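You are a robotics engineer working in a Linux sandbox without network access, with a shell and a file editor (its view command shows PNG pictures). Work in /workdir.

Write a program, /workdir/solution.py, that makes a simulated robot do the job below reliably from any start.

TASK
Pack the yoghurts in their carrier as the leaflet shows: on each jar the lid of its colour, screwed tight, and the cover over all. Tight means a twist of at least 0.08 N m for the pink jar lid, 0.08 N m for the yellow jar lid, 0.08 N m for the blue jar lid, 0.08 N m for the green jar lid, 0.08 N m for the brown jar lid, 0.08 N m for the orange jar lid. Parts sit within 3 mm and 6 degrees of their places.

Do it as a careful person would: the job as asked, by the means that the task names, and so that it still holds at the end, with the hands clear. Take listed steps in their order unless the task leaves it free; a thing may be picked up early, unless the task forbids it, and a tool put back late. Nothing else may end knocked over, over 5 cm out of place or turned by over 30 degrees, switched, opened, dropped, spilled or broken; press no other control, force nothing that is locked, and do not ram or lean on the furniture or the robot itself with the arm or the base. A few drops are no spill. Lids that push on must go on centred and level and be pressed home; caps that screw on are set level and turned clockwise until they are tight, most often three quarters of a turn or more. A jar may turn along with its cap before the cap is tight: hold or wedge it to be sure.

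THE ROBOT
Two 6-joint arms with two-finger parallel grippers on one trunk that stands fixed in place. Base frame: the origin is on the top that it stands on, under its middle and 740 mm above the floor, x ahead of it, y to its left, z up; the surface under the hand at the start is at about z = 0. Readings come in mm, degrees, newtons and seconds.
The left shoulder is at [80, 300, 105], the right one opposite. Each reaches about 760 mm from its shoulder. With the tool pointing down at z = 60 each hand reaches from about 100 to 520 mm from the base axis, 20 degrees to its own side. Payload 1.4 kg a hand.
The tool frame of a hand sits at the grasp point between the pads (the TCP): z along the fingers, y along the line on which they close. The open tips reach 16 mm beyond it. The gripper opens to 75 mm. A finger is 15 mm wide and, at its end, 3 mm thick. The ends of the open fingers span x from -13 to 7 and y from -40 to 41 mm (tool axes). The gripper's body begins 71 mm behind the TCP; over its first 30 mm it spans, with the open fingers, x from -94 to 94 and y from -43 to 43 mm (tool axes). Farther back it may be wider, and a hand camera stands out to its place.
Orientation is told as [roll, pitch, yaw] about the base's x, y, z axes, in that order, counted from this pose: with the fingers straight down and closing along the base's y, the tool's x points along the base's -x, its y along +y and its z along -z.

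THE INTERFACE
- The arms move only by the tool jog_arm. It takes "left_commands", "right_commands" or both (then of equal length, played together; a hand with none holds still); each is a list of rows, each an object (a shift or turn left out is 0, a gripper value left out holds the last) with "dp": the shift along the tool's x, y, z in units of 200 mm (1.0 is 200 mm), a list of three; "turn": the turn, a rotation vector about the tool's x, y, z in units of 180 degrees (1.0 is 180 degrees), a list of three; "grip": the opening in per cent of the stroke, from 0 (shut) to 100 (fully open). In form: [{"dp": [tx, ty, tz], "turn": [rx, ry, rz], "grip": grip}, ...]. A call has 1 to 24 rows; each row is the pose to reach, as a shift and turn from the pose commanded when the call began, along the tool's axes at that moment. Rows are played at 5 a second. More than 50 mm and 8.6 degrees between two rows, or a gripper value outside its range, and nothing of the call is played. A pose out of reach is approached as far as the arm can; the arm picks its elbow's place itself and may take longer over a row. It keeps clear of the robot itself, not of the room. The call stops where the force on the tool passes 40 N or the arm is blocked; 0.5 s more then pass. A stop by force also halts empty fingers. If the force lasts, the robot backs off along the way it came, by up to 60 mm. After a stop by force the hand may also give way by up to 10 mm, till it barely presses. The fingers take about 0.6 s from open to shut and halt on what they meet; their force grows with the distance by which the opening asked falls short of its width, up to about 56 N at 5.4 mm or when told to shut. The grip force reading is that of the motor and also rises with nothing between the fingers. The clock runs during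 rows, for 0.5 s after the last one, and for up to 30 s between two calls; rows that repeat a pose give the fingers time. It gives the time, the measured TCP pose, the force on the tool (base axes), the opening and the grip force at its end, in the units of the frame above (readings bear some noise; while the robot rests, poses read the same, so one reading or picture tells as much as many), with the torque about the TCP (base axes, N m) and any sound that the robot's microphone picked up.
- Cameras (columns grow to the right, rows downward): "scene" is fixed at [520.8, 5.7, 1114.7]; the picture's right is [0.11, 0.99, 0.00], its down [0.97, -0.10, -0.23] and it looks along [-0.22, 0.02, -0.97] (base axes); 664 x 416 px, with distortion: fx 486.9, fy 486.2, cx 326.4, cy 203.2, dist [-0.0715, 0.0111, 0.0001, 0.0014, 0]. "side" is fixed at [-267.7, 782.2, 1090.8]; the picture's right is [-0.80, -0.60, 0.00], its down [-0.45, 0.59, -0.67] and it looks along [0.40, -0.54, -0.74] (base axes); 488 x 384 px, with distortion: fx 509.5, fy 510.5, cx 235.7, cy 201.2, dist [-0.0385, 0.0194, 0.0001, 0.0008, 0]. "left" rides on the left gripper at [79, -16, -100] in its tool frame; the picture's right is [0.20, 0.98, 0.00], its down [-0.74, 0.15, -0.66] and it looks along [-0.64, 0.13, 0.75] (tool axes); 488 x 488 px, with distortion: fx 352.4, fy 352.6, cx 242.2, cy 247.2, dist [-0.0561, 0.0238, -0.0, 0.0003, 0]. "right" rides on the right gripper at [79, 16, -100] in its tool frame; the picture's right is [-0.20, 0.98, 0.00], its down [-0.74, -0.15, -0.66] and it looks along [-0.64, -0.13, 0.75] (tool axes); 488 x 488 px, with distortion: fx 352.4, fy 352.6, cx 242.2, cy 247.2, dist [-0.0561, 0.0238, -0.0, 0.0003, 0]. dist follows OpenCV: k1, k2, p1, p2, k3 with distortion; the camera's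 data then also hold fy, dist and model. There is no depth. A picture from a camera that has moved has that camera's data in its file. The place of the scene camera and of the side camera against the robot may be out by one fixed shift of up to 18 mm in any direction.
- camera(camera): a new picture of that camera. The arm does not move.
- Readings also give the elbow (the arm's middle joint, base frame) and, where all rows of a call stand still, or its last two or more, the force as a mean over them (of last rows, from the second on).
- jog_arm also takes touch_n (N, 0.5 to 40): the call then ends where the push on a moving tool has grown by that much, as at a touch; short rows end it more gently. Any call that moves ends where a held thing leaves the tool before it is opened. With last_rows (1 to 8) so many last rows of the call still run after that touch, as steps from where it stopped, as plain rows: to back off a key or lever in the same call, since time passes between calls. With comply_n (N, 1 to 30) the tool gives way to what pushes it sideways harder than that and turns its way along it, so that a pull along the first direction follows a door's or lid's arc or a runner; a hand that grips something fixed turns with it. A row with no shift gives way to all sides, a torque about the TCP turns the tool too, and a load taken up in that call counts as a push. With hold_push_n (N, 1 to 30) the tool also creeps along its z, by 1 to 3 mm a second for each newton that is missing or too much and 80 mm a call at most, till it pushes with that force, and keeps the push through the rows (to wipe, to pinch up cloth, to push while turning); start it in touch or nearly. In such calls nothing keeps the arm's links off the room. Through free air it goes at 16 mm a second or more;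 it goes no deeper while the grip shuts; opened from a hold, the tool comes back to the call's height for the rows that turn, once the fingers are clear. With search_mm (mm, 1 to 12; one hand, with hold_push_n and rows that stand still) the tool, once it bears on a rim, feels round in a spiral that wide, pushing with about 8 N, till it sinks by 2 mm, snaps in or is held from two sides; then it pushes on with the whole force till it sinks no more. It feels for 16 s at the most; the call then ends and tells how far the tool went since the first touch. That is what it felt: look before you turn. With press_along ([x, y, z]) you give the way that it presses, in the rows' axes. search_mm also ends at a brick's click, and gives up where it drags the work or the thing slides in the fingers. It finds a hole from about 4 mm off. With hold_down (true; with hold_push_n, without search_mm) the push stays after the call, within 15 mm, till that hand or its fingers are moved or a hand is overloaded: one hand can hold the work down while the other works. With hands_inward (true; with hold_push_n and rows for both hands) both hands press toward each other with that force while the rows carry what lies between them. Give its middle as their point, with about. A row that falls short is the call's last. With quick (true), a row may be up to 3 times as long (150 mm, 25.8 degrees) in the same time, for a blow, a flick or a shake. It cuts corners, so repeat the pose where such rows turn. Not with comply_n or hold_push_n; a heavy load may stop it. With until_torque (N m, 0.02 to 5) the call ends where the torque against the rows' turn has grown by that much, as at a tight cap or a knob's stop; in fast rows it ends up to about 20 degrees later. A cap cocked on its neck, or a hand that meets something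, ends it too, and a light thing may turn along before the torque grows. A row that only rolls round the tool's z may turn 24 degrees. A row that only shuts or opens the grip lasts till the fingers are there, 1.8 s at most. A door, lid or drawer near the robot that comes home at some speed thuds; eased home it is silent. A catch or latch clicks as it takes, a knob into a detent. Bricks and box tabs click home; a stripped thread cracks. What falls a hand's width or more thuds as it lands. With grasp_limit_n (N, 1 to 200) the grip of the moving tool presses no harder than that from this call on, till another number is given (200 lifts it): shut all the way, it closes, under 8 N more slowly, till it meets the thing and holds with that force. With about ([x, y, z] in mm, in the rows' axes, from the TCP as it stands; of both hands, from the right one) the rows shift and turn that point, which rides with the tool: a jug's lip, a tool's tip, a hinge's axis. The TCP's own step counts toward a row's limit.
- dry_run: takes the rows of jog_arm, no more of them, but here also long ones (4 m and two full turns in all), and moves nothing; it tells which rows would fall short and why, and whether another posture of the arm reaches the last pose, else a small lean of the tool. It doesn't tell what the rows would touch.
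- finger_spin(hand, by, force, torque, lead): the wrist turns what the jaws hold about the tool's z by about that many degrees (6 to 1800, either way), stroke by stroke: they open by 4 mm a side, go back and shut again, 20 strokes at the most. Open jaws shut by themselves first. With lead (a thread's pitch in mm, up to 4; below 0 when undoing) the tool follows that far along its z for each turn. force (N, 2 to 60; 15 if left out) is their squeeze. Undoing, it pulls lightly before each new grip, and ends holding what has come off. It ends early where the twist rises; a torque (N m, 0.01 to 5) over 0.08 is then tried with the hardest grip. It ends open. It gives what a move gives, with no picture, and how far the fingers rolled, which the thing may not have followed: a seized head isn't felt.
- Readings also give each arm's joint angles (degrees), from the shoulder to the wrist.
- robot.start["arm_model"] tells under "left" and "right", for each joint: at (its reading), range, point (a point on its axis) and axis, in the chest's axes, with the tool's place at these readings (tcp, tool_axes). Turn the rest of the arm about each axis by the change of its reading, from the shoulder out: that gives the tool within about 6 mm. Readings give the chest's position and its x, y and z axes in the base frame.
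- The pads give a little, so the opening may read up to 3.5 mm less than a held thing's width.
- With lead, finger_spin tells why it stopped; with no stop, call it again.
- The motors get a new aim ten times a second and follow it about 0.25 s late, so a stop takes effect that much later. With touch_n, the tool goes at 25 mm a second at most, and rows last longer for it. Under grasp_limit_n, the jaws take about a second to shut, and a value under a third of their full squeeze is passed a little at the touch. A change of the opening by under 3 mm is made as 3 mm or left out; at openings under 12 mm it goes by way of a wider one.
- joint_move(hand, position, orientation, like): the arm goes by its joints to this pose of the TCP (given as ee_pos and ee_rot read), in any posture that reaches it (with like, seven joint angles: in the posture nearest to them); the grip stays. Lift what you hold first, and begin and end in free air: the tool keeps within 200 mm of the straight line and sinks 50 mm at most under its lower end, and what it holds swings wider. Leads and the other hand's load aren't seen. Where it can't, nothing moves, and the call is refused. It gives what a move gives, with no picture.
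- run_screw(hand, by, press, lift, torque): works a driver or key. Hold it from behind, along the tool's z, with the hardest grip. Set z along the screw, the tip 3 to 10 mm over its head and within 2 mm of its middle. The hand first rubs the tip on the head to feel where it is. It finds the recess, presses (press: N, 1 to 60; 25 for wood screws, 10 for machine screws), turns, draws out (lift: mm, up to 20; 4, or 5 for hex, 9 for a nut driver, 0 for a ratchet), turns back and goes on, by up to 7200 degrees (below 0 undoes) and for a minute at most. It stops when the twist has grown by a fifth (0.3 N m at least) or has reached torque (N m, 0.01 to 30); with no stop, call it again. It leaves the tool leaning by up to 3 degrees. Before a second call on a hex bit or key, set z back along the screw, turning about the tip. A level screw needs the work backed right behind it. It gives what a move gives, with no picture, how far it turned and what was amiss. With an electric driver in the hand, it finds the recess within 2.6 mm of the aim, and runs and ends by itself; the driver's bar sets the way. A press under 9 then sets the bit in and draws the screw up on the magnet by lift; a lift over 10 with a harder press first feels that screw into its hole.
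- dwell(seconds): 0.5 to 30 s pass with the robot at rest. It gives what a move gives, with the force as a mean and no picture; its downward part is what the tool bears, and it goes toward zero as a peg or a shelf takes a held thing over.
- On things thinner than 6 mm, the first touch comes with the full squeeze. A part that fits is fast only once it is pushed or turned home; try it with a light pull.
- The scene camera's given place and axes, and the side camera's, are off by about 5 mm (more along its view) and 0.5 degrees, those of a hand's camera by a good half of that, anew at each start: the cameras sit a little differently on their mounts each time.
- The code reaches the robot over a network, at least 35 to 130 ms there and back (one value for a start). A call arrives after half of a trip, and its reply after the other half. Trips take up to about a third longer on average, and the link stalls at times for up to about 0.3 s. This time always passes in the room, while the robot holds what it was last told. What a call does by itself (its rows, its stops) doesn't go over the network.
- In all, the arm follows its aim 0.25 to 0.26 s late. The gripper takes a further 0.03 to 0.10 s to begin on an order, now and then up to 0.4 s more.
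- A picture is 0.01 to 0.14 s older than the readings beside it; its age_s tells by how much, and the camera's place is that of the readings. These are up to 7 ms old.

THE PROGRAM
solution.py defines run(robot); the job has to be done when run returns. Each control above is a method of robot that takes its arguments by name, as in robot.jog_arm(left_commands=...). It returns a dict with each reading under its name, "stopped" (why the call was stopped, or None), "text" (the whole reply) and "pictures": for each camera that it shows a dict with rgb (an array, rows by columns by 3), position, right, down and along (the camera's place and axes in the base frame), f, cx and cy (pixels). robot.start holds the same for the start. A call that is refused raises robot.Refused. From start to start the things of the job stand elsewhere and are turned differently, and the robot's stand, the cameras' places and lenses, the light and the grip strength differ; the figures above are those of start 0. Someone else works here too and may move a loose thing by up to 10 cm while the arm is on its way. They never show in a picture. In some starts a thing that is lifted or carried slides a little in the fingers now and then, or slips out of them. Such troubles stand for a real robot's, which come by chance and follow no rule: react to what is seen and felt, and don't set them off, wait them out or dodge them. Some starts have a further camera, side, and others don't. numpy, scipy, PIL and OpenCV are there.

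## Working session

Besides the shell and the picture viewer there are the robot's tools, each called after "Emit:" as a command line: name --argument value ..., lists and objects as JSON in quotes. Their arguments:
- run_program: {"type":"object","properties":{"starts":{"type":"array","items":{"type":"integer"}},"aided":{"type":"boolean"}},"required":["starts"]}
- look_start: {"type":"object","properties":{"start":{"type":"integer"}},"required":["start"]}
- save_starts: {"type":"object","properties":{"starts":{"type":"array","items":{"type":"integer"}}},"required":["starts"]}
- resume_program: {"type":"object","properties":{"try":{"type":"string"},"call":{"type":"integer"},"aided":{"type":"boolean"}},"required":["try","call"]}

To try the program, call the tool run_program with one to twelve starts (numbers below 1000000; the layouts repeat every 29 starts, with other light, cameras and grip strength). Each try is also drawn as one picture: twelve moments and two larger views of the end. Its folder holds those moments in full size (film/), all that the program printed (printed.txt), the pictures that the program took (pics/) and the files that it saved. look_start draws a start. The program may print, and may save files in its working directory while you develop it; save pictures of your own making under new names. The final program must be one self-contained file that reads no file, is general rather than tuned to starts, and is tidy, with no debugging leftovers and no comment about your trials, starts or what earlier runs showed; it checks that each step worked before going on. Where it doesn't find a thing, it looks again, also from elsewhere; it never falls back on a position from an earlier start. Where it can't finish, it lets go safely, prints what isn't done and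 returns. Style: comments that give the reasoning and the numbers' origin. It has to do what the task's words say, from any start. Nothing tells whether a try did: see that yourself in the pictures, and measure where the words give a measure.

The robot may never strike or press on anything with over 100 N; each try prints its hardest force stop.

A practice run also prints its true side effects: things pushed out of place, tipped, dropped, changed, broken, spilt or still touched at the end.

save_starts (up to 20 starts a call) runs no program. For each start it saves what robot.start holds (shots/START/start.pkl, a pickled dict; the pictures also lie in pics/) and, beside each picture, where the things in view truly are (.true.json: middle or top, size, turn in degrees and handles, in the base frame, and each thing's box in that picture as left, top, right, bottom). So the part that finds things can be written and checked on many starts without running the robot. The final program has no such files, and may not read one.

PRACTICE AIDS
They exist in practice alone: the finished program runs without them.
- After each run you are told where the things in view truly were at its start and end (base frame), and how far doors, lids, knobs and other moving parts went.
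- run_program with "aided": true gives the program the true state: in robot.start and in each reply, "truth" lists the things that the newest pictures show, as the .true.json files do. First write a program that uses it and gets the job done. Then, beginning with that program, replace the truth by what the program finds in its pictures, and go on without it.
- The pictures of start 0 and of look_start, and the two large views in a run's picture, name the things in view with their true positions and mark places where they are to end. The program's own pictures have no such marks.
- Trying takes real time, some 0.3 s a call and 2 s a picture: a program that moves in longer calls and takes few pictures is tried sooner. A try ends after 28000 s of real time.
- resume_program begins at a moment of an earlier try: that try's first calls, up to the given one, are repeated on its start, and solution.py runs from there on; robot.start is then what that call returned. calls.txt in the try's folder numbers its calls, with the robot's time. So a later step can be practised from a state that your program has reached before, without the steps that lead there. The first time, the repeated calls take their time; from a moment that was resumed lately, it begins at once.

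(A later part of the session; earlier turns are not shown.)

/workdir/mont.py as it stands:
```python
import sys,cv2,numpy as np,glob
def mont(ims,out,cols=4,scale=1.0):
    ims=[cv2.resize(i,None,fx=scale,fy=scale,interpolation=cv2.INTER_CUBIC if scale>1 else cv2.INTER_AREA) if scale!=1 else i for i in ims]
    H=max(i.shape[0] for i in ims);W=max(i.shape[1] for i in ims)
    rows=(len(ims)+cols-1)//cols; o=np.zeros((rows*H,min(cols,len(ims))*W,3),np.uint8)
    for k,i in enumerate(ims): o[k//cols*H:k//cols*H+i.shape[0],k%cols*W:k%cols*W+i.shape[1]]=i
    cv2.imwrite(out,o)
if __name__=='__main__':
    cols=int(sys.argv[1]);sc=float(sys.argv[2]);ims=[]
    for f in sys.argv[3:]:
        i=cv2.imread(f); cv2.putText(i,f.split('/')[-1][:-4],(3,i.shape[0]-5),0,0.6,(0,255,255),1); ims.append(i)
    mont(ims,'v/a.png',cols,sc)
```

```bash
cd /workdir && wc -l src/*.py && cat src/00_head.py src/10_geometry.py src/20_room.py
```

```text
    12 src/00_head.py
   130 src/10_geometry.py
   310 src/20_room.py
   242 src/30_arm.py
   282 src/40_view.py
   141 src/45_carrier.py
   269 src/50_pots.py
   146 src/55_table.py
   251 src/60_plan.py
   172 src/70_look.py
   295 src/75_track.py
   436 src/80_pack.py
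  2686 total
"""Packs six yoghurt jars into their carrier as the leaflet shows, screws each one's lid on and puts the cover over all.

The arms are soft and truly stand some millimetres and degrees off their readings, and the fixed cameras are too
coarse for pockets with a millimetre of play. So the program goes by the hand cameras alone:

1. It calibrates both arms on the carrier, and looks the table over for the jars, the lids and the cover.
2. For each thing it plans a grasp from which the thing can be packed, if need be by way of stops on the table.
3. It looks again just before it grasps, sees how the thing sits in the fingers, and lines it up with its seat from
   a picture that shows both.
4. It checks each step by the opening, the height reached, the torque or a picture. After a setback it backs off,
   looks for whatever is in doubt, and plans anew.
"""
import collections
import itertools
import re

import cv2
import numpy as np
from scipy.optimize import least_squares
from scipy.spatial.transform import Rotation


# ---------------------------------------------------------------- geometry
# Lengths are mm and angles degrees throughout. A pose is a 4 x 4 matrix; most helpers also take stacks of them.

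def rot(axis, degrees):
    angle = np.radians(np.asarray(degrees, float))
    i, j = (axis + 1) % 3, (axis + 2) % 3
    R = np.zeros(angle.shape + (3, 3))
    R[..., axis, axis] = 1
    R[..., i, i] = R[..., j, j] = np.cos(angle)
    R[..., j, i] = np.sin(angle)
    R[..., i, j] = -np.sin(angle)
    return R


def pose(R=np.eye(3), p=(0, 0, 0)):
    R, p = np.asarray(R, float), np.asarray(p, float)
    M = np.zeros(np.broadcast_shapes(R.shape[:-2], p.shape[:-1]) + (4, 4))
    M[..., :3, :3], M[..., :3, 3], M[..., 3, 3] = R, p, 1
    return M


def shift(x=0, y=0, z=0):
    return pose(p=np.stack(np.broadcast_arrays(x, y, z), -1))


def turn(axis, degrees):
    return pose(rot(axis, degrees))


def inv(M):
    R = np.swapaxes(M[..., :3, :3], -1, -2)
    return pose(R, -(R @ M[..., :3, 3:])[..., 0])


def carry(M, points):
    """The points (n x 3) as the pose, or each of a stack of poses, places them."""
    return points @ np.swapaxes(M[..., :3, :3], -1, -2) + M[..., None, :3, 3]


def twist(x):
    """The pose of a shift x[:3] and a rotation vector x[3:]."""
    return pose(Rotation.from_rotvec(np.array(x[3:6]), degrees=True).as_matrix(), x[:3])


def untwist(M):
    return np.r_[M[:3, 3], Rotation.from_matrix(M[:3, :3]).as_rotvec(degrees=True)]


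def norm(v):
    return np.linalg.norm(v, axis=-1)


def unit(v):
    return v / np.maximum(norm(v)[..., None], 1e-9)


def angle_between(a, b):
    return np.degrees(np.arccos(np.clip((unit(a) * unit(b)).sum(-1), -1, 1)))


def tilt(M):
    return np.degrees(np.arccos(np.clip(M[..., 2, 2], -1, 1)))


def heading(M):
    return np.degrees(np.arctan2(M[..., 1, 0] - M[..., 0, 1], M[..., 0, 0] + M[..., 1, 1]))


def wrap(degrees, period):
    return (degrees + period / 2) % period - period / 2


def combinations(*values):
    """One flat array for each list of values, together running through all their combinations."""
    return [a.ravel() for a in np.meshgrid(*values, indexing='ij')]


# ---------------------------------------------------------------- the arms' kinematics
# Link lengths and ranges are those of robot.start["arm_model"]. The six joints are: base yaw, shoulder, elbow,
# wrist pitch, wrist yaw and roll.

DOWN = np.diag([-1., 1., -1.])                  # the tool's axes at roll = pitch = yaw = 0
UPPER_ARM, FOREARM, FOREARM_BEND, WRIST = 264., 252.25, 13.76, 74.
WRIST_TO_TCP = np.array([44., 0., 166.3])
JOINT_MIN = np.array([-148., -88., 2., -88., -88., -118.])
JOINT_MAX = np.array([148., 118., 175., 88., 88., 118.])


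def skeleton(base, q):
    """The tool's pose, the shoulder, elbow and two wrist points, and the wrist's forward axis."""
    q = np.asarray(q, float)
    yaw = rot(2, q[..., 0])
    shoulder = base + 20 * yaw[..., 0]
    elbow = shoulder + UPPER_ARM * (yaw @ rot(1, q[..., 1]))[..., 2]
    wrist = elbow + FOREARM * (yaw @ rot(1, q[..., 1] + q[..., 2] - FOREARM_BEND))[..., 2]
    pitched = yaw @ rot(1, q[..., 1] + q[..., 2] + q[..., 3] - 180)
    hub = wrist - WRIST * pitched[..., 2]
    R = pitched @ rot(0, q[..., 4]) @ rot(2, q[..., 5]) @ DOWN
    return pose(R, hub + R @ WRIST_TO_TCP), shoulder, elbow, wrist, hub, pitched[..., 0]


def forward(base, q):
    return skeleton(base, q)[0]


def inverse(base, M):
    """The joint angles, elbow up, for a tool pose; NaN where it is too far. Ranges are not checked."""
    hub = M[..., :3, 3] - M[..., :3, :3] @ WRIST_TO_TCP - base
    yaw = np.degrees(np.arctan2(hub[..., 1], hub[..., 0]))
    N = rot(2, -yaw) @ M[..., :3, :3] @ DOWN
    pitch = np.arctan2(N[..., 0, 2], N[..., 2, 2])
    lean = np.degrees(-np.arcsin(np.clip(N[..., 1, 2], -1, 1)))
    roll = np.degrees(np.arctan2(N[..., 1, 0], N[..., 1, 1]))
    out = np.hypot(hub[..., 0], hub[..., 1]) - 20 + WRIST * np.sin(pitch)
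    up = hub[..., 2] + WRIST * np.cos(pitch)
    cosine = (out ** 2 + up ** 2 - UPPER_ARM ** 2 - FOREARM ** 2) / (2 * UPPER_ARM * FOREARM)
    bend = np.arccos(np.where(abs(cosine) <= 1, cosine, np.nan))
    shoulder = np.degrees(np.arctan2(out, up) - np.arctan2(FOREARM * np.sin(bend), UPPER_ARM + FOREARM * np.cos(bend)))
    elbow = np.degrees(bend) + FOREARM_BEND
    return np.stack([yaw, shoulder, elbow, np.degrees(pitch) + 180 - shoulder - elbow, lean, roll], -1)


# ---------------------------------------------------------------- shapes and clearances

class Prism:
    """A box whose upright edges are rounded: jars, lids, carrier, cover and arm links all have this form."""

    def __init__(self, at, half, radius=0.):
        self.at, self.half, self.radius = at, np.asarray(half, float), radius

    def distance(self, points):
        local = abs((points - self.at[:3, 3]) @ self.at[:3, :3]) - self.half
        x, y, z = local[..., 0] + self.radius, local[..., 1] + self.radius, local[..., 2]
        across = np.hypot(np.maximum(x, 0), np.maximum(y, 0)) + np.minimum(np.maximum(x, y), 0) - self.radius
        return np.hypot(np.maximum(across, 0), np.maximum(z, 0)) + np.minimum(np.maximum(across, z), 0)

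    def bounds(self):
        reach = abs(self.at[:3, :3]) @ (self.half - [self.radius, self.radius, 0])
        reach += self.radius * np.hypot(self.at[:3, 0], self.at[:3, 1])
        return self.at[:3, 3] - reach, self.at[:3, 3] + reach


def block(low, high):
    low, high = np.asarray(low, float), np.asarray(high, float)
    return Prism(pose(p=(low + high) / 2), (high - low) / 2)


def rod(a, b, radius):
    z = unit(b - a)
    x = unit(np.cross(z, np.eye(3)[np.argmin(abs(z))]))
    return Prism(pose(np.c_[x, np.cross(z, x), z], (a + b) / 2), (radius, radius, norm(b - a) / 2 + radius), radius)


AMPLE = 30.                                     # a gap wider than this is of no further interest


def gaps(balls, prisms):
    """The gap between each ball (x, y, z, radius) and the nearest prism."""
    flat = balls.reshape(-1, 4)
    x, y, z, radius = np.ascontiguousarray(flat.T)
    reach, gap = radius + AMPLE, np.full(len(flat), AMPLE)
    under = z - reach
    for prism in prisms:
        low, high = prism.bounds()
        near = np.flatnonzero(under < high[2])
        for values, axis in (y, 1), (x, 0), (z, 2):
            v, r = values[near], reach[near]
            near = near[(v + r > low[axis]) & (v - r < high[axis])]
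        gap[near] = np.minimum(gap[near], prism.distance(flat[near, :3]) - radius[near])
    return gap.reshape(balls.shape[:-1])


# A finger's cross sections in the tool frame, measured in hand-camera pictures: z, least x, thickness. The other
# edge runs straight at x = 7.
FINGER = np.array([[16, -4, 2.5], [14, -5, 3], [0, -18, 8], [-22, -36, 14.5], [-42, -55, 19.5], [-58, -88, 26]])
FINGER_EDGE = 7.
FULL_OPENING = 75.


def hand_balls(side, opening):
    """Balls that cover the hand, in the tool frame. The first ten are the finger tips."""
    balls = []
    for z, count in (14, 2), (6, 3), (-5, 3), (-19, 3), (-35, 4), (-53, 4):
        least, thickness = (np.interp(-z, -FINGER[:, 0], FINGER[:, k]) for k in (1, 2))
        r = max(thickness / 2, 2)
        balls += [(x, sign * (opening / 2 + r), z, r)
                  for x in np.linspace(least + r, FINGER_EDGE - r, count) for sign in (-1, 1)]
    balls += [(x, y, -83, 16) for x in (-81, -56, -31, -5) for y in (-30, 0, 30)]         # the fingers' rail
    balls += [(-44, 0, z, 34) for z in (-115, -150, -185)]                                # gripper and roll motors
    balls += [(95, -18 * side, -113, 20), (60, -12 * side, -122, 14), (20, -6 * side, -122, 14)]    # camera, stalk
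    return np.array(balls, float)


TIPS = slice(0, 10)


def place_balls(M, balls):
    centres = carry(M, balls[:, :3])
    return np.concatenate([centres, np.broadcast_to(balls[:, 3:], centres.shape[:-1] + (1,))], -1)


def link_balls(base, q):
    """Balls that cover the arm from the elbow's bracket to the wrist motors, with some millimetres to spare."""
    _, _, elbow, wrist, hub, ahead = skeleton(base, q)
    centres = [hub + 45 * ahead, hub + 80 * ahead] + [elbow + t * (wrist - elbow) for t in (0, .25, .5, .75, 1)]
    centres, radii = np.stack(centres, -2), np.c_[[36., 36, 84, 62, 54, 48, 48]]
    return np.concatenate([centres, np.broadcast_to(radii, centres.shape[:-1] + (1,))], -1)


# The things of the job, as measured in pictures. Each pose lies in the middle of the thing's bounding box, with z up
# when it stands upright.
JAR_HALF = np.array([25., 25., 37.5])
LID_RADIUS, LID_HALF = 24., 8.
CARRIER_HALF = np.array([118., 82., 18.])
COVER_HALF = np.array([116., 80., 44.])
BOARD_HALF = np.array([170., 400., 6.])
TABLE_WIDTH = 925.                              # from the wall to the table's open edge on the left
COVER_BODY, COVER_BAR = Prism(shift(z=-11), (115.8, 79.8, 33)), Prism(shift(z=34), (29.6, 8.2, 10))
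SHAPES = {'jar': [Prism(shift(z=-7.5), (25, 25, 30), 8), Prism(shift(z=29), (21, 21, 8.5), 21)],
          'lid': [Prism(pose(), (LID_RADIUS, LID_RADIUS, LID_HALF), LID_RADIUS)],
          'carrier': [Prism(pose(), CARRIER_HALF)], 'cover': [COVER_BODY, COVER_BAR]}
PERIODS = {'jar': 90, 'lid': 15, 'carrier': 180, 'cover': 180}      # turns after which each is alike; any, for a lid


def ball_grid(radius, *values):
    centres = np.array(combinations(*values), float).T
    return np.c_[centres, np.full(len(centres), radius)]


BALLS = {'jar': ball_grid(16, (-12, 12), (-12, 12), (-24, 0, 22)), 'lid': ball_grid(10, (-12, 0, 12), (-12, 0, 12), [0]),
         'cover': np.r_[ball_grid(12, np.linspace(-106, 106, 9), (-70, 70), [-34]),
                        ball_grid(12, (-106, 106), (-42, -14, 14, 42), [-34]),
                        ball_grid(12, (-106, 0, 106), (-70, 0, 70), [12])]}


class Thing:
    def __init__(self, kind, colour=None):
        self.kind, self.colour = kind, colour
        self.name = f'{colour} {kind}' if colour else kind
        self.at = None                          # its pose, while that is known and no hand holds it
        self.seat = None                        # its pose in the carrier's frame, once it is packed
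        self.turned, self.tight = 0., False     # for a lid on its jar
        self.doubted, self.doubts = False, 0
        self.evidence = 0.                      # how sure it is that a jar's mouth is at its +z end
        self.misses = 0                         # how often it has failed to go in since it was taken
        self.losses = 0                         # how often the whole table was searched for it in vain
        self.tried = []                         # the arms and tool poses with which taking it has failed

    @property
    def done(self):
        return self.tight if self.kind == 'lid' else self.seat is not None

    def doubt(self):
        """Marks it for a fresh look. If two of those found it where it was, it is just hard to see."""
        if self.doubts < 2:
            self.doubted, self.doubts = True, self.doubts + 1

    def prisms(self, at=None, less=0.):
        at = self.at if at is None else at
        return [Prism(at @ part.at, part.half - less, max(part.radius - less, 0)) for part in SHAPES[self.kind]]

    def alike(self, at, before):
        """Of the poses in which the thing looks as at the first, the one turned most like the second."""
        angle = heading(inv(at) @ before)
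        return at @ turn(2, angle if self.kind == 'lid' else angle - wrap(angle, PERIODS[self.kind]))

    def side_held(self, grip):
        """The normal of the side that is most like the closing line; grip is the thing's pose in the tool frame."""
        normal = unit(grip[1, :3] * (1, 1, 0))
        return normal if self.kind == 'lid' else np.sign(normal) * (np.arange(3) == np.argmax(abs(normal)))

    def askew(self, grip):
        return angle_between(self.side_held(grip), grip[1, :3])

    def squared(self, grip):
        """The nearest pose in the hand in which the pads lie flat on the thing's sides."""
        axis = unit(np.cross(self.side_held(grip), grip[1, :3]))
        return shift(y=-grip[1, 3]) @ grip @ twist(np.r_[0, 0, 0, self.askew(grip) * axis])


class Room:
    """What the arms must keep clear of."""

    def __init__(self):
        self.things, self.arms = [], []
        self.board = None
        self.wall = shift(y=-440)               # until they are seen, these are taken to be rather near
        self.leaflets = [shift(540, y) for y in (-230, 230)]

    def floors(self):
        if self.board is None:
            return [block((-500, -900, -300), (1200, 900, 2 * BOARD_HALF[2]))]
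        return [block((-500, -900, -300), (1200, 900, 0)), Prism(self.board, BOARD_HALF)]

    def floor_under(self, places):
        """The floor's height under each place, and how far it is from there to the board's rim."""
        inside = (BOARD_HALF[:2] - abs(carry(inv(self.board), places)[:, :2])).min(1)
        return 2 * BOARD_HALF[2] * (inside > 0), abs(inside)

    def fixtures(self):
        """The leaflets that lean back by 30 degrees, the wall on the right, the shelf over the leaflets with its two
        side panels, and on the left a higher table with a fruit bowl and a chair, as measured in pictures."""
        leaflets = [Prism(foot @ turn(1, 30) @ shift(100, 0, 150), (100, 260, 250)) for foot in self.leaflets]
        front, right = min(foot[0, 3] for foot in self.leaflets), self.wall[1, 3]
        left = right + TABLE_WIDTH
        return leaflets + [Prism(self.wall @ shift(0, -300, 500), (900, 300, 900)),
                           block((front - 10, -900, 370), (1200, 900, 900)),
                           block((front + 10, -900, 0), (1200, right + 50, 400)),
                           block((front + 10, left - 30, 0), (1200, 900, 400)),
                           block((-900, left + 10, 0), (200, 1500, 50)),
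                           block((-900, left + 120, 0), (60, 1500, 1500)),
                           block((60, left + 260, 0), (1200, 1500, 1500))]

    def on_table(self, places):
        """Which places lie over the table and far enough from the wall and the leaflets to be a thing's middle."""
        free = gaps(np.c_[places, places[:, 2] / 5], self.fixtures()) > 6
        return free & (places[:, 0] > -60) & (places[:, 1] < 520)

    def obstacles(self, arm, ignore=(), now=False):
        """The camera mast on the base's axis, the things, and the other arm as it is now or when it has made way.
        The robot refuses to bring its hands close to each other, so an idle hand gets a wide berth."""
        prisms = [Prism(shift(0, 0, 30), (50, 50, 30), 50), block((-300, -35, 0), (35, 35, 1500))]
        prisms += [p for thing in self.things if thing.at is not None and thing not in ignore for p in thing.prisms()]
        for other in self.arms:
            for q in [] if other is arm else [other.q] if now else other.idle_postures():
                prisms += other.prisms(q, 0 if other.has_cover else 20)
                prisms += other.load_prisms(q) if other.held not in ignore else []
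        return prisms

    def hazard(self, places):
        """How bad each place is for losing a load: it could bounce off a loose thing, or roll off the open edge."""
        risk = crowding(self.wall[1, 3] + TABLE_WIDTH - places[..., 1], 260)
        for thing in self.things:
            if thing.at is not None and thing.seat is None and thing.kind in ('jar', 'lid'):
                risk += crowding(norm(places[..., :2] - thing.at[:2, 3]), 120 if thing.kind == 'jar' else 70)
        return risk

    def clearance(self, arm, q, opening, load=None, ignore=(), grasping=False, now=False):
        """The narrowest gap round the arm and its load at each row of joint angles; negative if out of range.

        When grasping, the tips have to come close to the floor, and may even brush it."""
        q = np.asarray(q, float)
        flat = q.reshape(-1, 6)
        result = np.full(len(flat), -AMPLE)
        hand = hand_balls(arm.side, opening)
        balls = hand if load is None else np.r_[hand, load]
        obstacles, allowed = self.fixtures() + self.obstacles(arm, ignore, now), np.flatnonzero(arm.slack(flat) > 0)
        for part in np.array_split(allowed, 1 + len(allowed) // 4000) if len(allowed) else ():
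            tool, shoulder, elbow = skeleton(arm.base, flat[part])[:3]
            placed = place_balls(tool, balls)
            floor = gaps(placed, self.floors())
            if grasping:
                floor[:, TIPS] = 2.5 * (floor[:, TIPS] + 3.2)
            upper = unit(elbow - shoulder)[:, None]
            offset = placed[..., :3] - shoulder[:, None]
            along = np.clip((offset * upper).sum(-1, keepdims=True), 0, UPPER_ARM)
            own = norm(offset - along * upper) - placed[..., 3] - np.interp(along[..., 0], (0, 60), (52, 42))
            gap = np.minimum(np.minimum(floor, own), gaps(placed, obstacles + arm.pedestal())).min(1)
            result[part] = np.minimum(gap, gaps(link_balls(arm.base, flat[part]), obstacles + self.floors()).min(1))
        return result.reshape(q.shape[:-1])


def crowding(gap, wanted):
    """A cost that grows as a gap gets narrower than wanted."""
    return np.maximum(1 - gap / wanted, 0) ** 2


SAFE_HEIGHT = 104.                              # just over whatever may stand on the board unseen


def altitude(arm, q, load=None):
    """The height of the lowest part of the hand and its load."""
    balls = hand_balls(arm.side, FULL_OPENING)
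    balls = balls if load is None else np.r_[balls, load]
    return (arm.forward(q)[..., 2, :] @ np.c_[balls[:, :3], np.ones(len(balls))].T - balls[:, 3]).min(-1)


def raised(q, degrees):
    """Leaning the upper arm back lifts the hand and tips it outward."""
    return q + np.outer(degrees, [0, -1, 0, .5, 0, 0])


DETOURS = np.array([[10, 0, 0, 0, 0, 0], [0, 7, -9, 2, 0, 0], [0, -2, -2, 3, 0, 0], [0, 0, 0, 4, 0, 0]])    # aside, out, up


def route(room, arm, goal, opening):
    """Corners of a path in joint space from where the arm is to the goal, or None.

    The arm sags and swings by up to a centimetre, so the path keeps that far from everything, except near an end
    that is itself closer."""
    start, load = arm.clamp(arm.q), arm.load()
    ends = room.clearance(arm, np.array([start, goal]), opening, load, now=True)

    def costs(paths):
        lengths = norm(np.diff(paths, axis=1) * [8, 7, 6, 4, 3, 2])          # about the mm that each degree sweeps
        steps = np.linspace(0, 1, int(np.clip(lengths.max() / 22, 4, 36)))
        q = (paths[:, :-1, None] + steps[:, None] * np.diff(paths, axis=1)[:, :, None]).reshape(len(paths), -1, 6)
        gone = ((np.cumsum(lengths, 1) - lengths)[..., None] + steps * lengths[..., None]).reshape(len(paths), -1)
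        total = lengths.sum(1)
        needed = np.minimum(12, np.minimum(ends[0] - 3 + .1 * gone, ends[1] - 3 + .1 * (total[:, None] - gone)))
        gap = room.clearance(arm, q, opening, load, now=True)
        over = altitude(arm, q, load) - SAFE_HEIGHT - 10
        risk = 3 * crowding(gap, 25) + np.clip(-over / 8, 0, 5)
        if arm.held:                            # a load goes no higher than it has to, and over free ground
            risk += np.maximum(over, 0) / 40 + 6 * room.hazard((arm.forward(q) @ arm.grip)[..., :3, 3])
        cost = total + (risk * np.repeat(lengths, len(steps), 1)).sum(1) / len(steps)
        return np.where((gap >= needed).all(1), cost, np.inf)

    def cheapest(corners):
        paths = np.concatenate([np.tile(start, (len(corners), 1, 1)), arm.clamp(corners),
                                np.tile(goal, (len(corners), 1, 1))], 1)
        cost = costs(paths)
        return paths[np.argmin(cost)] if np.isfinite(cost.min()) else None

    first, second = combinations([0, 5, 10, 17, 26], [0, 5, 10, 17, 26])
    corners = np.stack([raised(start, first), raised(goal, second)], 1)
    random = np.random.default_rng(int(10 * arm.link.readings['time']))
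    for spread in 0, 1, 1, 1, 2, 2, 2, 3, 3, 3:
        if spread:                              # round the mast, the base has to turn before or after the rest
            mix = random.uniform(0, [1, .5, .5, .5, .5, .5], (60, 2, 6)) ** 2
            corners = np.stack([start, goal]) + mix * np.stack([goal - start, start - goal])
            corners += spread * random.normal([0, -8, -2, 4, 0, 0], [5, 6, 8, 8, 8, 12], (60, 2, 6))
        path = cheapest(corners)
        if path is not None:
            break
    for spread in (1, 1, .5, .5) if path is not None and arm.held and abs(goal - start).max() > 15 else ():
        changes = random.normal(0, spread, (50, 2, 4)) @ DETOURS
        better = cheapest(path[1:3] + np.r_[np.zeros((1, 2, 6)), changes])
        path = path if better is None else better
    return path
```

```bash
cd /workdir && awk -F'[][]' -v a=610 -v b=680 '$2>=a && $2<=b' runs/022_start51/log.txt | cut -c1-260; ls runs/022_start51; tail -20 runs/022_start51/printed.txt; grep -l leant runs/*/log.txt
```

```text
[610]    stroke 17 turned 93.25 before 362.69 stopped in row 14  h -3.21 [-0.04, 0.04, -0.05] w 45.60
[611]    stroke 3 turned 9.87 before 455.94  h -3.44 [-0.01, 0.04, 0.09] w 44.10
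[616]    stroke 11 turned 2.95 before 465.81 stopped in row 3 ( h -2.74 [0.02, -0.05, -0.07] w 44.80
[617]    stroke 3 turned 10.40 before 468.76  h -2.69 [0.02, -0.03, 0.08] w 41.80
[617] the yellow lid is not held squarely
[626]    stroke 16 turned 4.51 before 479.16 stopped in row 3 ( h -2.02 [0.05, -0.03, -0.07] w 47.50
[627]    stroke 3 turned 8.78 before 483.67  h -2.23 [0.04, -0.04, 0.43] w 47.50
[628]    stroke 3 turned 8.82 before 492.45  h -2.27 [-0.01, -0.01, 0.36] w 47.50
[629]    stroke 2 turned -4.36 before 501.27  h -2.28 [0.01, -0.06, -0.05] w 47.50
[630]    stroke 2 turned -0.20 before 501.27  h -2.01 [0.0, 0.0, -0.02] w 47.50
[632] pack -> True true off seat [ 0. -1.  0.] yaw 5 tilt 0
[632] pack ==== blue lid real 1643 cpu 166 mem 358
[637] locate -> 1 views blue lid [ 187. -319.   22.] tilt 22 err [-5. -1.  6.] truetilt 22
[640] take right pitch 10 h 11 askew 0
[652] take -> w 47.5 pitch 9 h 12 grip [ 2.2 -0.2 12.1] blue lid [ 174. -323.   74.] tilt 22 err [-3. -1.  6.] truetilt 21
[652] set_down [ 165.  -167.5    8. ] tilt 0
[654] !! the right forearm leant on something, up to 101 N
[654] !! stopped stopped in row 11 (right hand): the arm was blocked (forearm on something outside); the commanded pose is now the measured one
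[654] the right arm was stopped: stopped in row 11 (right hand): the arm was blocked (forearm on something outside); the commanded pose is now the measured one
[655] !! the right forearm leant on something, up to 42 N
[655] set_down [ 277.5 -355.    20. ] tilt 0
[658] track_held -> not seen
[665] locate -> 1 views blue lid [ 278. -352.   22.] tilt 0 err [-3. -1.  2.] truetilt 0
[665] take right pitch -30 h 12 askew 0
[675] take -> w 47.5 pitch -31 h 13 grip [ 1.4 -0.6 14.3] blue lid [ 257. -346.   68.] tilt 1 err [-4. -1.  4.] truetilt 0
[677] look_at_work -> off seat [ 2.6 -6.  32.5] tilt 0.5 yaw 44.9 grip [ 1.3 -0.5 14.1] pitch -31 h 13 | true off seat [ 4. -4. 34.] yaw -38 tilt 1
calls.txt
film
film.png
log.txt
pics
printed.txt
rec.pkl
solution.py
runs/019_start23/log.txt
runs/019_start28/log.txt
runs/021_start29/log.txt
runs/022_start51/log.txt
```

```bash
cd /workdir && cat src/30_arm.py; cat dl.py
```

```text
# ---------------------------------------------------------------- driving an arm

PARKED = np.array([0., -55., 118., 75., 0., 0.])                # folded back over the arm's own base


class Trouble(Exception):
    """A step did not go as planned."""


def rocking(degrees):
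    """Offsets from the aim for all joints. Each lasts two rows, as the motors follow a quarter second late."""
    return np.outer(np.repeat(degrees, 2), [.7, 1, 1, 1, 1, 1])


class Link:
    """The robot and its latest readings."""

    def __init__(self, robot):
        self.robot, self.readings = robot, dict(robot.start)

    def call(self, control, **arguments):
        try:
            reply = getattr(self.robot, control)(**arguments)
        except self.robot.Refused as refusal:
            raise Trouble(f'{control} was refused: {refusal}')
        self.readings.update(reply)
        return reply


class Arm:
    """One arm. Its true joint angles q are the read ones plus offsets, and its true base lies a little off the told
    one. Both are found by looking at the carrier."""

    def __init__(self, link, name):
        self.link, self.name, self.side = link, name, 1 if name == 'left' else -1
        self.base = self.told_base = np.array([60., 300. * self.side, 105.])
        self.offsets = np.zeros(6)
        self.mount = np.zeros(6)                # how the camera truly sits, against its told place in the tool frame
        self.white = np.zeros(3)                # the log of the colour in which that camera shows white
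        self.aim = self.read_pose()             # the pose commanded last; rows count from it
        self.aim_known = False
        self.first_q = self.q
        self.landmark = None                    # the carrier's pose as this arm's camera has been finding it
        self.held, self.grip = None, None       # the thing in the hand, and its pose in the tool frame

    def reading(self, key):
        return self.link.readings[f'{self.name}_{key}']

    def read_pose(self):
        return pose(Rotation.from_euler('xyz', self.reading('ee_rot'), degrees=True).as_matrix() @ DOWN,
                    self.reading('ee_pos'))

    @property
    def q(self):
        return inverse(self.told_base, self.read_pose()) + self.offsets

    @property
    def tool(self):
        return self.forward(self.q)

    @property
    def width(self):
        return self.reading('gripper_width')

    def forward(self, q):
        return forward(self.base, q)

    def solve(self, M):
        return inverse(self.base, M)

    def limits(self):
        """The ranges, less two degrees, as both the readings and the true angles have to keep to them."""
        low, high = JOINT_MIN + np.maximum(self.offsets, 0) + 2, JOINT_MAX + np.minimum(self.offsets, 0) - 2
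        low[2] = FOREARM_BEND + 16              # a nearly straight elbow could tip over
        return low, high

    def clamp(self, q):
        low, high = self.limits()
        return np.clip(q, low + .1, high - .1)

    def slack(self, q):
        """Degrees left to the nearest end of a range; negative where there is no solution."""
        low, high = self.limits()
        return np.nan_to_num(np.minimum(q - low, high - q).min(-1), nan=-1)

    def pedestal(self):
        x, y, _ = self.base
        return [Prism(shift(x, y, 82), (48, 48, 82), 48), block((x - 46, y - 110, 0), (x + 46, y + 110, 20))]

    def load(self):
        """Balls round what the hand holds, in the tool frame."""
        return place_balls(self.grip, BALLS[self.held.kind]) if self.held else None

    @property
    def parked(self):
        return abs(self.q - PARKED).max() < 6

    @property
    def holds_squarely(self):
        """The pads give, so that a held thing reads up to 3.5 mm narrower than it is."""
        half = COVER_BAR.half if self.has_cover else SHAPES[self.held.kind][0].half
        return -4.5 < self.width - 2 * half[np.argmax(abs(self.held.side_held(self.grip)))] < 2.5

    @property
    def has_cover(self):
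        return self.held is not None and self.held.kind == 'cover'

    def idle_postures(self):
        """Where the arm is while the other one works. With the cover it stays to be looked at, and then sinks."""
        if not self.has_cover:
            return [PARKED]
        return [q for q in self.solve(shift(z=[0, -40, -80]) @ self.tool) if np.isfinite(q).all()]

    def trunk(self, q):
        _, shoulder, elbow, wrist, _, _ = skeleton(self.base, q)
        return self.pedestal() + [rod(shoulder, elbow, 45), rod(elbow, wrist, 45)]

    def prisms(self, q, berth=0):
        tool, _, _, _, hub, ahead = skeleton(self.base, q)
        hand = [rod(hub, hub + 75 * ahead, 38), Prism(tool @ shift(5, 0, -145), (105, 60, 85), 30),
                Prism(tool @ shift(-22, 0, -22), (34, self.width / 2 + 20, 40), 10)]
        return self.trunk(q) + [Prism(part.at, part.half + berth, part.radius + berth) for part in hand]

    def load_prisms(self, q):
        return self.held.prisms(self.forward(q) @ self.grip) if self.held else []

    def commands(self, q, opening):
        steps = [untwist(step) for step in inv(self.aim) @ forward(self.told_base, q - self.offsets)]
        grip = {} if opening is None else {'grip': 100 * opening / FULL_OPENING}
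        return {f'{self.name}_commands': [{'dp': (step[:3] / 200).tolist(), 'turn': (step[3:] / 180).tolist(), **grip}
                                          for step in steps]}

    def would_go(self, poses, opening):
        """The robot keeps a margin round itself that only it knows exactly. The rows that lead up to the poses,
        by way of a straighter elbow, don't count."""
        q = self.solve(poses)
        lead = np.linspace(self.q_aim, self.clamp(q[0] - [0, 0, 20, 0, 0, 0]), 10)
        text = self.link.call('dry_run', **self.commands(np.r_[lead, q], opening))['text']
        short = re.search(r'fall short: row [\d, ]*?(\d+) \(', text)
        return not short or int(short[1]) <= len(lead)

    def play(self, q, opening=None, **options):
        """Plays rows given as true joint angles, and tells why they were stopped, if they were."""
        for part in np.array_split(q, -(-len(q) // 24)):
            reply = self.link.call('jog_arm', **self.commands(part, opening), **options)
            self.aim = forward(self.told_base, part[-1] - self.offsets)
            stopped = reply['stopped'] or ('a row fell short' if 'out of reach' in reply['text'] else None)
            if stopped:
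                self.aim, self.aim_known = self.read_pose(), False
                return stopped
        return None

    @property
    def q_aim(self):
        return inverse(self.told_base, self.aim) + self.offsets

    def rows_along(self, corners, step):
        """Rows along a path in joint space, within a row's limits, starting and ending gently."""
        fine = np.concatenate([np.linspace(a, b, 40) for a, b in zip(corners[:-1], corners[1:])])
        tools = self.forward(fine)
        moves = inv(tools[:-1]) @ tools[1:]
        turns = np.degrees(np.arccos(np.clip((np.trace(moves, axis1=1, axis2=2) - 2) / 2, -1, 1)))
        gone = np.r_[0, np.cumsum(np.maximum(norm(moves[:, :3, 3]) / step, turns / 7.5) + 1e-9)]
        count = int(np.ceil(gone[-1]))
        shares = np.cumsum([.5] + [1] * (count - 1) + [.5])
        return np.stack([np.interp(shares / shares[-1] * gone[-1], gone, joint) for joint in fine.T], 1)

    def follow_rows(self, q, opening=None):
        stopped = self.play(q, opening)
        if stopped:
            raise Trouble(f'the {self.name} arm was stopped: {stopped}')

    def follow(self, corners, step=40., opening=None):
        self.follow_rows(self.rows_along([self.q_aim, *corners], step), opening)

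    def straight(self, M, step=15.):
        """Moves the aim along a straight line to a pose."""
        start = self.forward(self.q_aim)
        way = untwist(inv(start) @ M)
        q = self.solve(np.array([start @ twist(way * t) for t in np.linspace(0, 1, 7)[1:]]))
        if np.isnan(q).any():
            raise Trouble(f'a straight move is out of the {self.name} arm\'s reach')
        self.follow(self.clamp(q), step)

    def nudge(self, x=0, y=0, z=0, step=15.):
        self.straight(shift(x, y, z) @ self.forward(self.q_aim), step)

    def aim_for(self, M):
        """The joint angles to aim at for the tool to get to a pose, given how far the soft arm is off its aim."""
        q = self.solve(M)
        if np.isnan(q).any():
            raise Trouble(f'a pose is out of the {self.name} arm\'s reach')
        return self.clamp(q + self.q_aim - self.q)

    def miss(self, M):
        return norm(self.tool[:3, 3] - M[:3, 3])

    def steer(self, M, tolerance=2.):
        """Takes the tool straight to a pose. Friction leaves it up to 6 mm off its aim, so twice that off the pose
        where a joint turns round. If it stays that far off, it has met something."""
        for most in 14, 9, 9:
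            self.straight(self.forward(self.aim_for(M)))
            if self.miss(M) > most:
                raise Trouble(f'the {self.name} hand met something on its way')
            if self.miss(M) < tolerance:
                return

    def settle(self, M):
        """Takes the tool to a pose close by within a millimetre. The joints stick within half a degree of their
        aim, so they are rocked by a little more than that, and then ever less."""
        if self.miss(M) > 9 or norm(untwist(inv(self.tool) @ M)[3:]) > 4:
            self.steer(M, 9)
        for _ in range(3):
            self.follow_rows(self.aim_for(M) + rocking([.85, -.72, .6, -.5, .4, -.3, 0]))
            if self.miss(M) < 1:
                return

    def glide(self, poses):
        """Takes the settled tool slowly through poses close by. Rocked by as much as they stick, the joints don't lag."""
        corners = np.array([self.q_aim] + [self.aim_for(M) for M in poses])
        rows = np.stack([np.interp(np.arange(1, 25), np.linspace(0, 22, len(corners)), joint) for joint in corners.T], 1)
        self.follow_rows(rows + rocking([*np.resize([.55, -.55], 11), 0]))

    def set_opening(self, opening, **options):
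        stopped = self.link.call('jog_arm', **{f'{self.name}_commands': [{'grip': 100 * opening / FULL_OPENING}] * 2},
                                 **options)['stopped']
        if stopped:
            self.aim, self.aim_known = self.read_pose(), False

    def find_aim(self):
        """Rows count from the commanded pose, which no reading tells after a stop. In free air a move by the
        joints, which takes an absolute pose, makes it known again."""
        if not self.aim_known:
            here = self.read_pose()
            angles = Rotation.from_matrix(here[:3, :3] @ DOWN).as_euler('xyz', degrees=True)
            try:
                self.link.call('joint_move', hand=self.name, position=here[:3, 3].tolist(), orientation=angles.tolist())
            except Trouble:
                return
            self.aim, self.aim_known = here, True
"""offline loader"""
import glob,pickle,sys,time,os
for _f in sorted(glob.glob('/workdir/src/*.py')): exec(compile(open(_f).read(),_f,'exec'))
from mont import mont
np.set_printoptions(precision=2,suppress=True,linewidth=220)
class FakeRobot:
    Refused=Exception
    def __init__(s,start): s.start=start
def load_rec(f):
    out=[]
    with open(f,'rb') as h:
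        while True:
            try: e=pickle.load(h)
            except EOFError: return out
            out+=e if isinstance(e,list) else [e]
class Run:
    def __init__(s,d):
        s.dir=d if '/' in d else glob.glob('/workdir/runs/'+d)[0]; s.rec=load_rec(s.dir+'/rec.pkl')
    def at(s,k):
        """packer as it stood when call k was made (readings after it); .view if it was a picture"""
        p=Packer(FakeRobot(s.rec[0]['reply'])); p.truth={}
        for e in s.rec[:k+1]:
            if 'reply' in e:
                p.link.readings.update(e['reply'])
                for t in e['reply'].get('truth') or []: p.truth[t['name']]=t
        st=s.rec[k]['state']; p.by={t.name:t for t in p.room.things}
        for a in p.arms:
            a.__dict__.update(st['arms'][a.name]); a.held=a.held and p.by[a.held]
        for n,v in st['things'].items(): t=p.by[n]; t.at,t.seat,t.doubted,t.doubts=v
        p.room.board,p.room.wall,p.room.leaflets=st['room']
        p.view=s.view(k,p); return p
    def view(s,k,p):
        for c,q in s.rec[k].get('pics',{}).items():
            for a in p.arms:
                if a.name==c:
                    w=[e['reply'][c+'_gripper_width'] for e in s.rec[:k+1] if c+'_gripper_width' in e.get('reply',{})][-1]
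                    v=View(a,dict(q,rgb=cv2.imdecode(q['rgb'],1)),[x for o in p.arms for x in (o.trunk(o.q) if o is a else o.prisms(o.q))]); v.opening=w; v.k=k; return v
    def shots(s,tag=''): return [k for k,e in enumerate(s.rec) if e['control']=='camera' and tag in e.get('tag','')]
def bgr(v): return np.ascontiguousarray(v.rgb[...,::-1])
def dots(im,uv,c=(0,0,255),s=1,r=1):
    for p in np.reshape(uv,(-1,2)):
        if np.isfinite(p).all() and abs(p).max()<5000: cv2.circle(im,tuple(int(x) for x in np.round(((p+.5)*s-.5)*16)),int(16*r),c,-1,cv2.LINE_AA,4)
    return im
def big(im,s): return cv2.resize(im,None,fx=s,fy=s,interpolation=cv2.INTER_CUBIC)
def draw(p,v,s=1,held=True):
    im=big(bgr(v),s)
    for t in p.room.things:
        at=t.at
        for a in p.arms:
            if a.held is t and held: at=a.tool@a.grip
        if at is None: continue
        for e in (carrier_outline if t.kind=='carrier' else outline_of(t))(at,v):
            if len(e.points): dots(im,v.project(carry(at,e.points)),(0,0,255) if t.kind!='carrier' else (255,0,0),s,.8)
    cv2.putText(im,str(v.k),(3,18),0,.6,(0,255,255),2); return im
```

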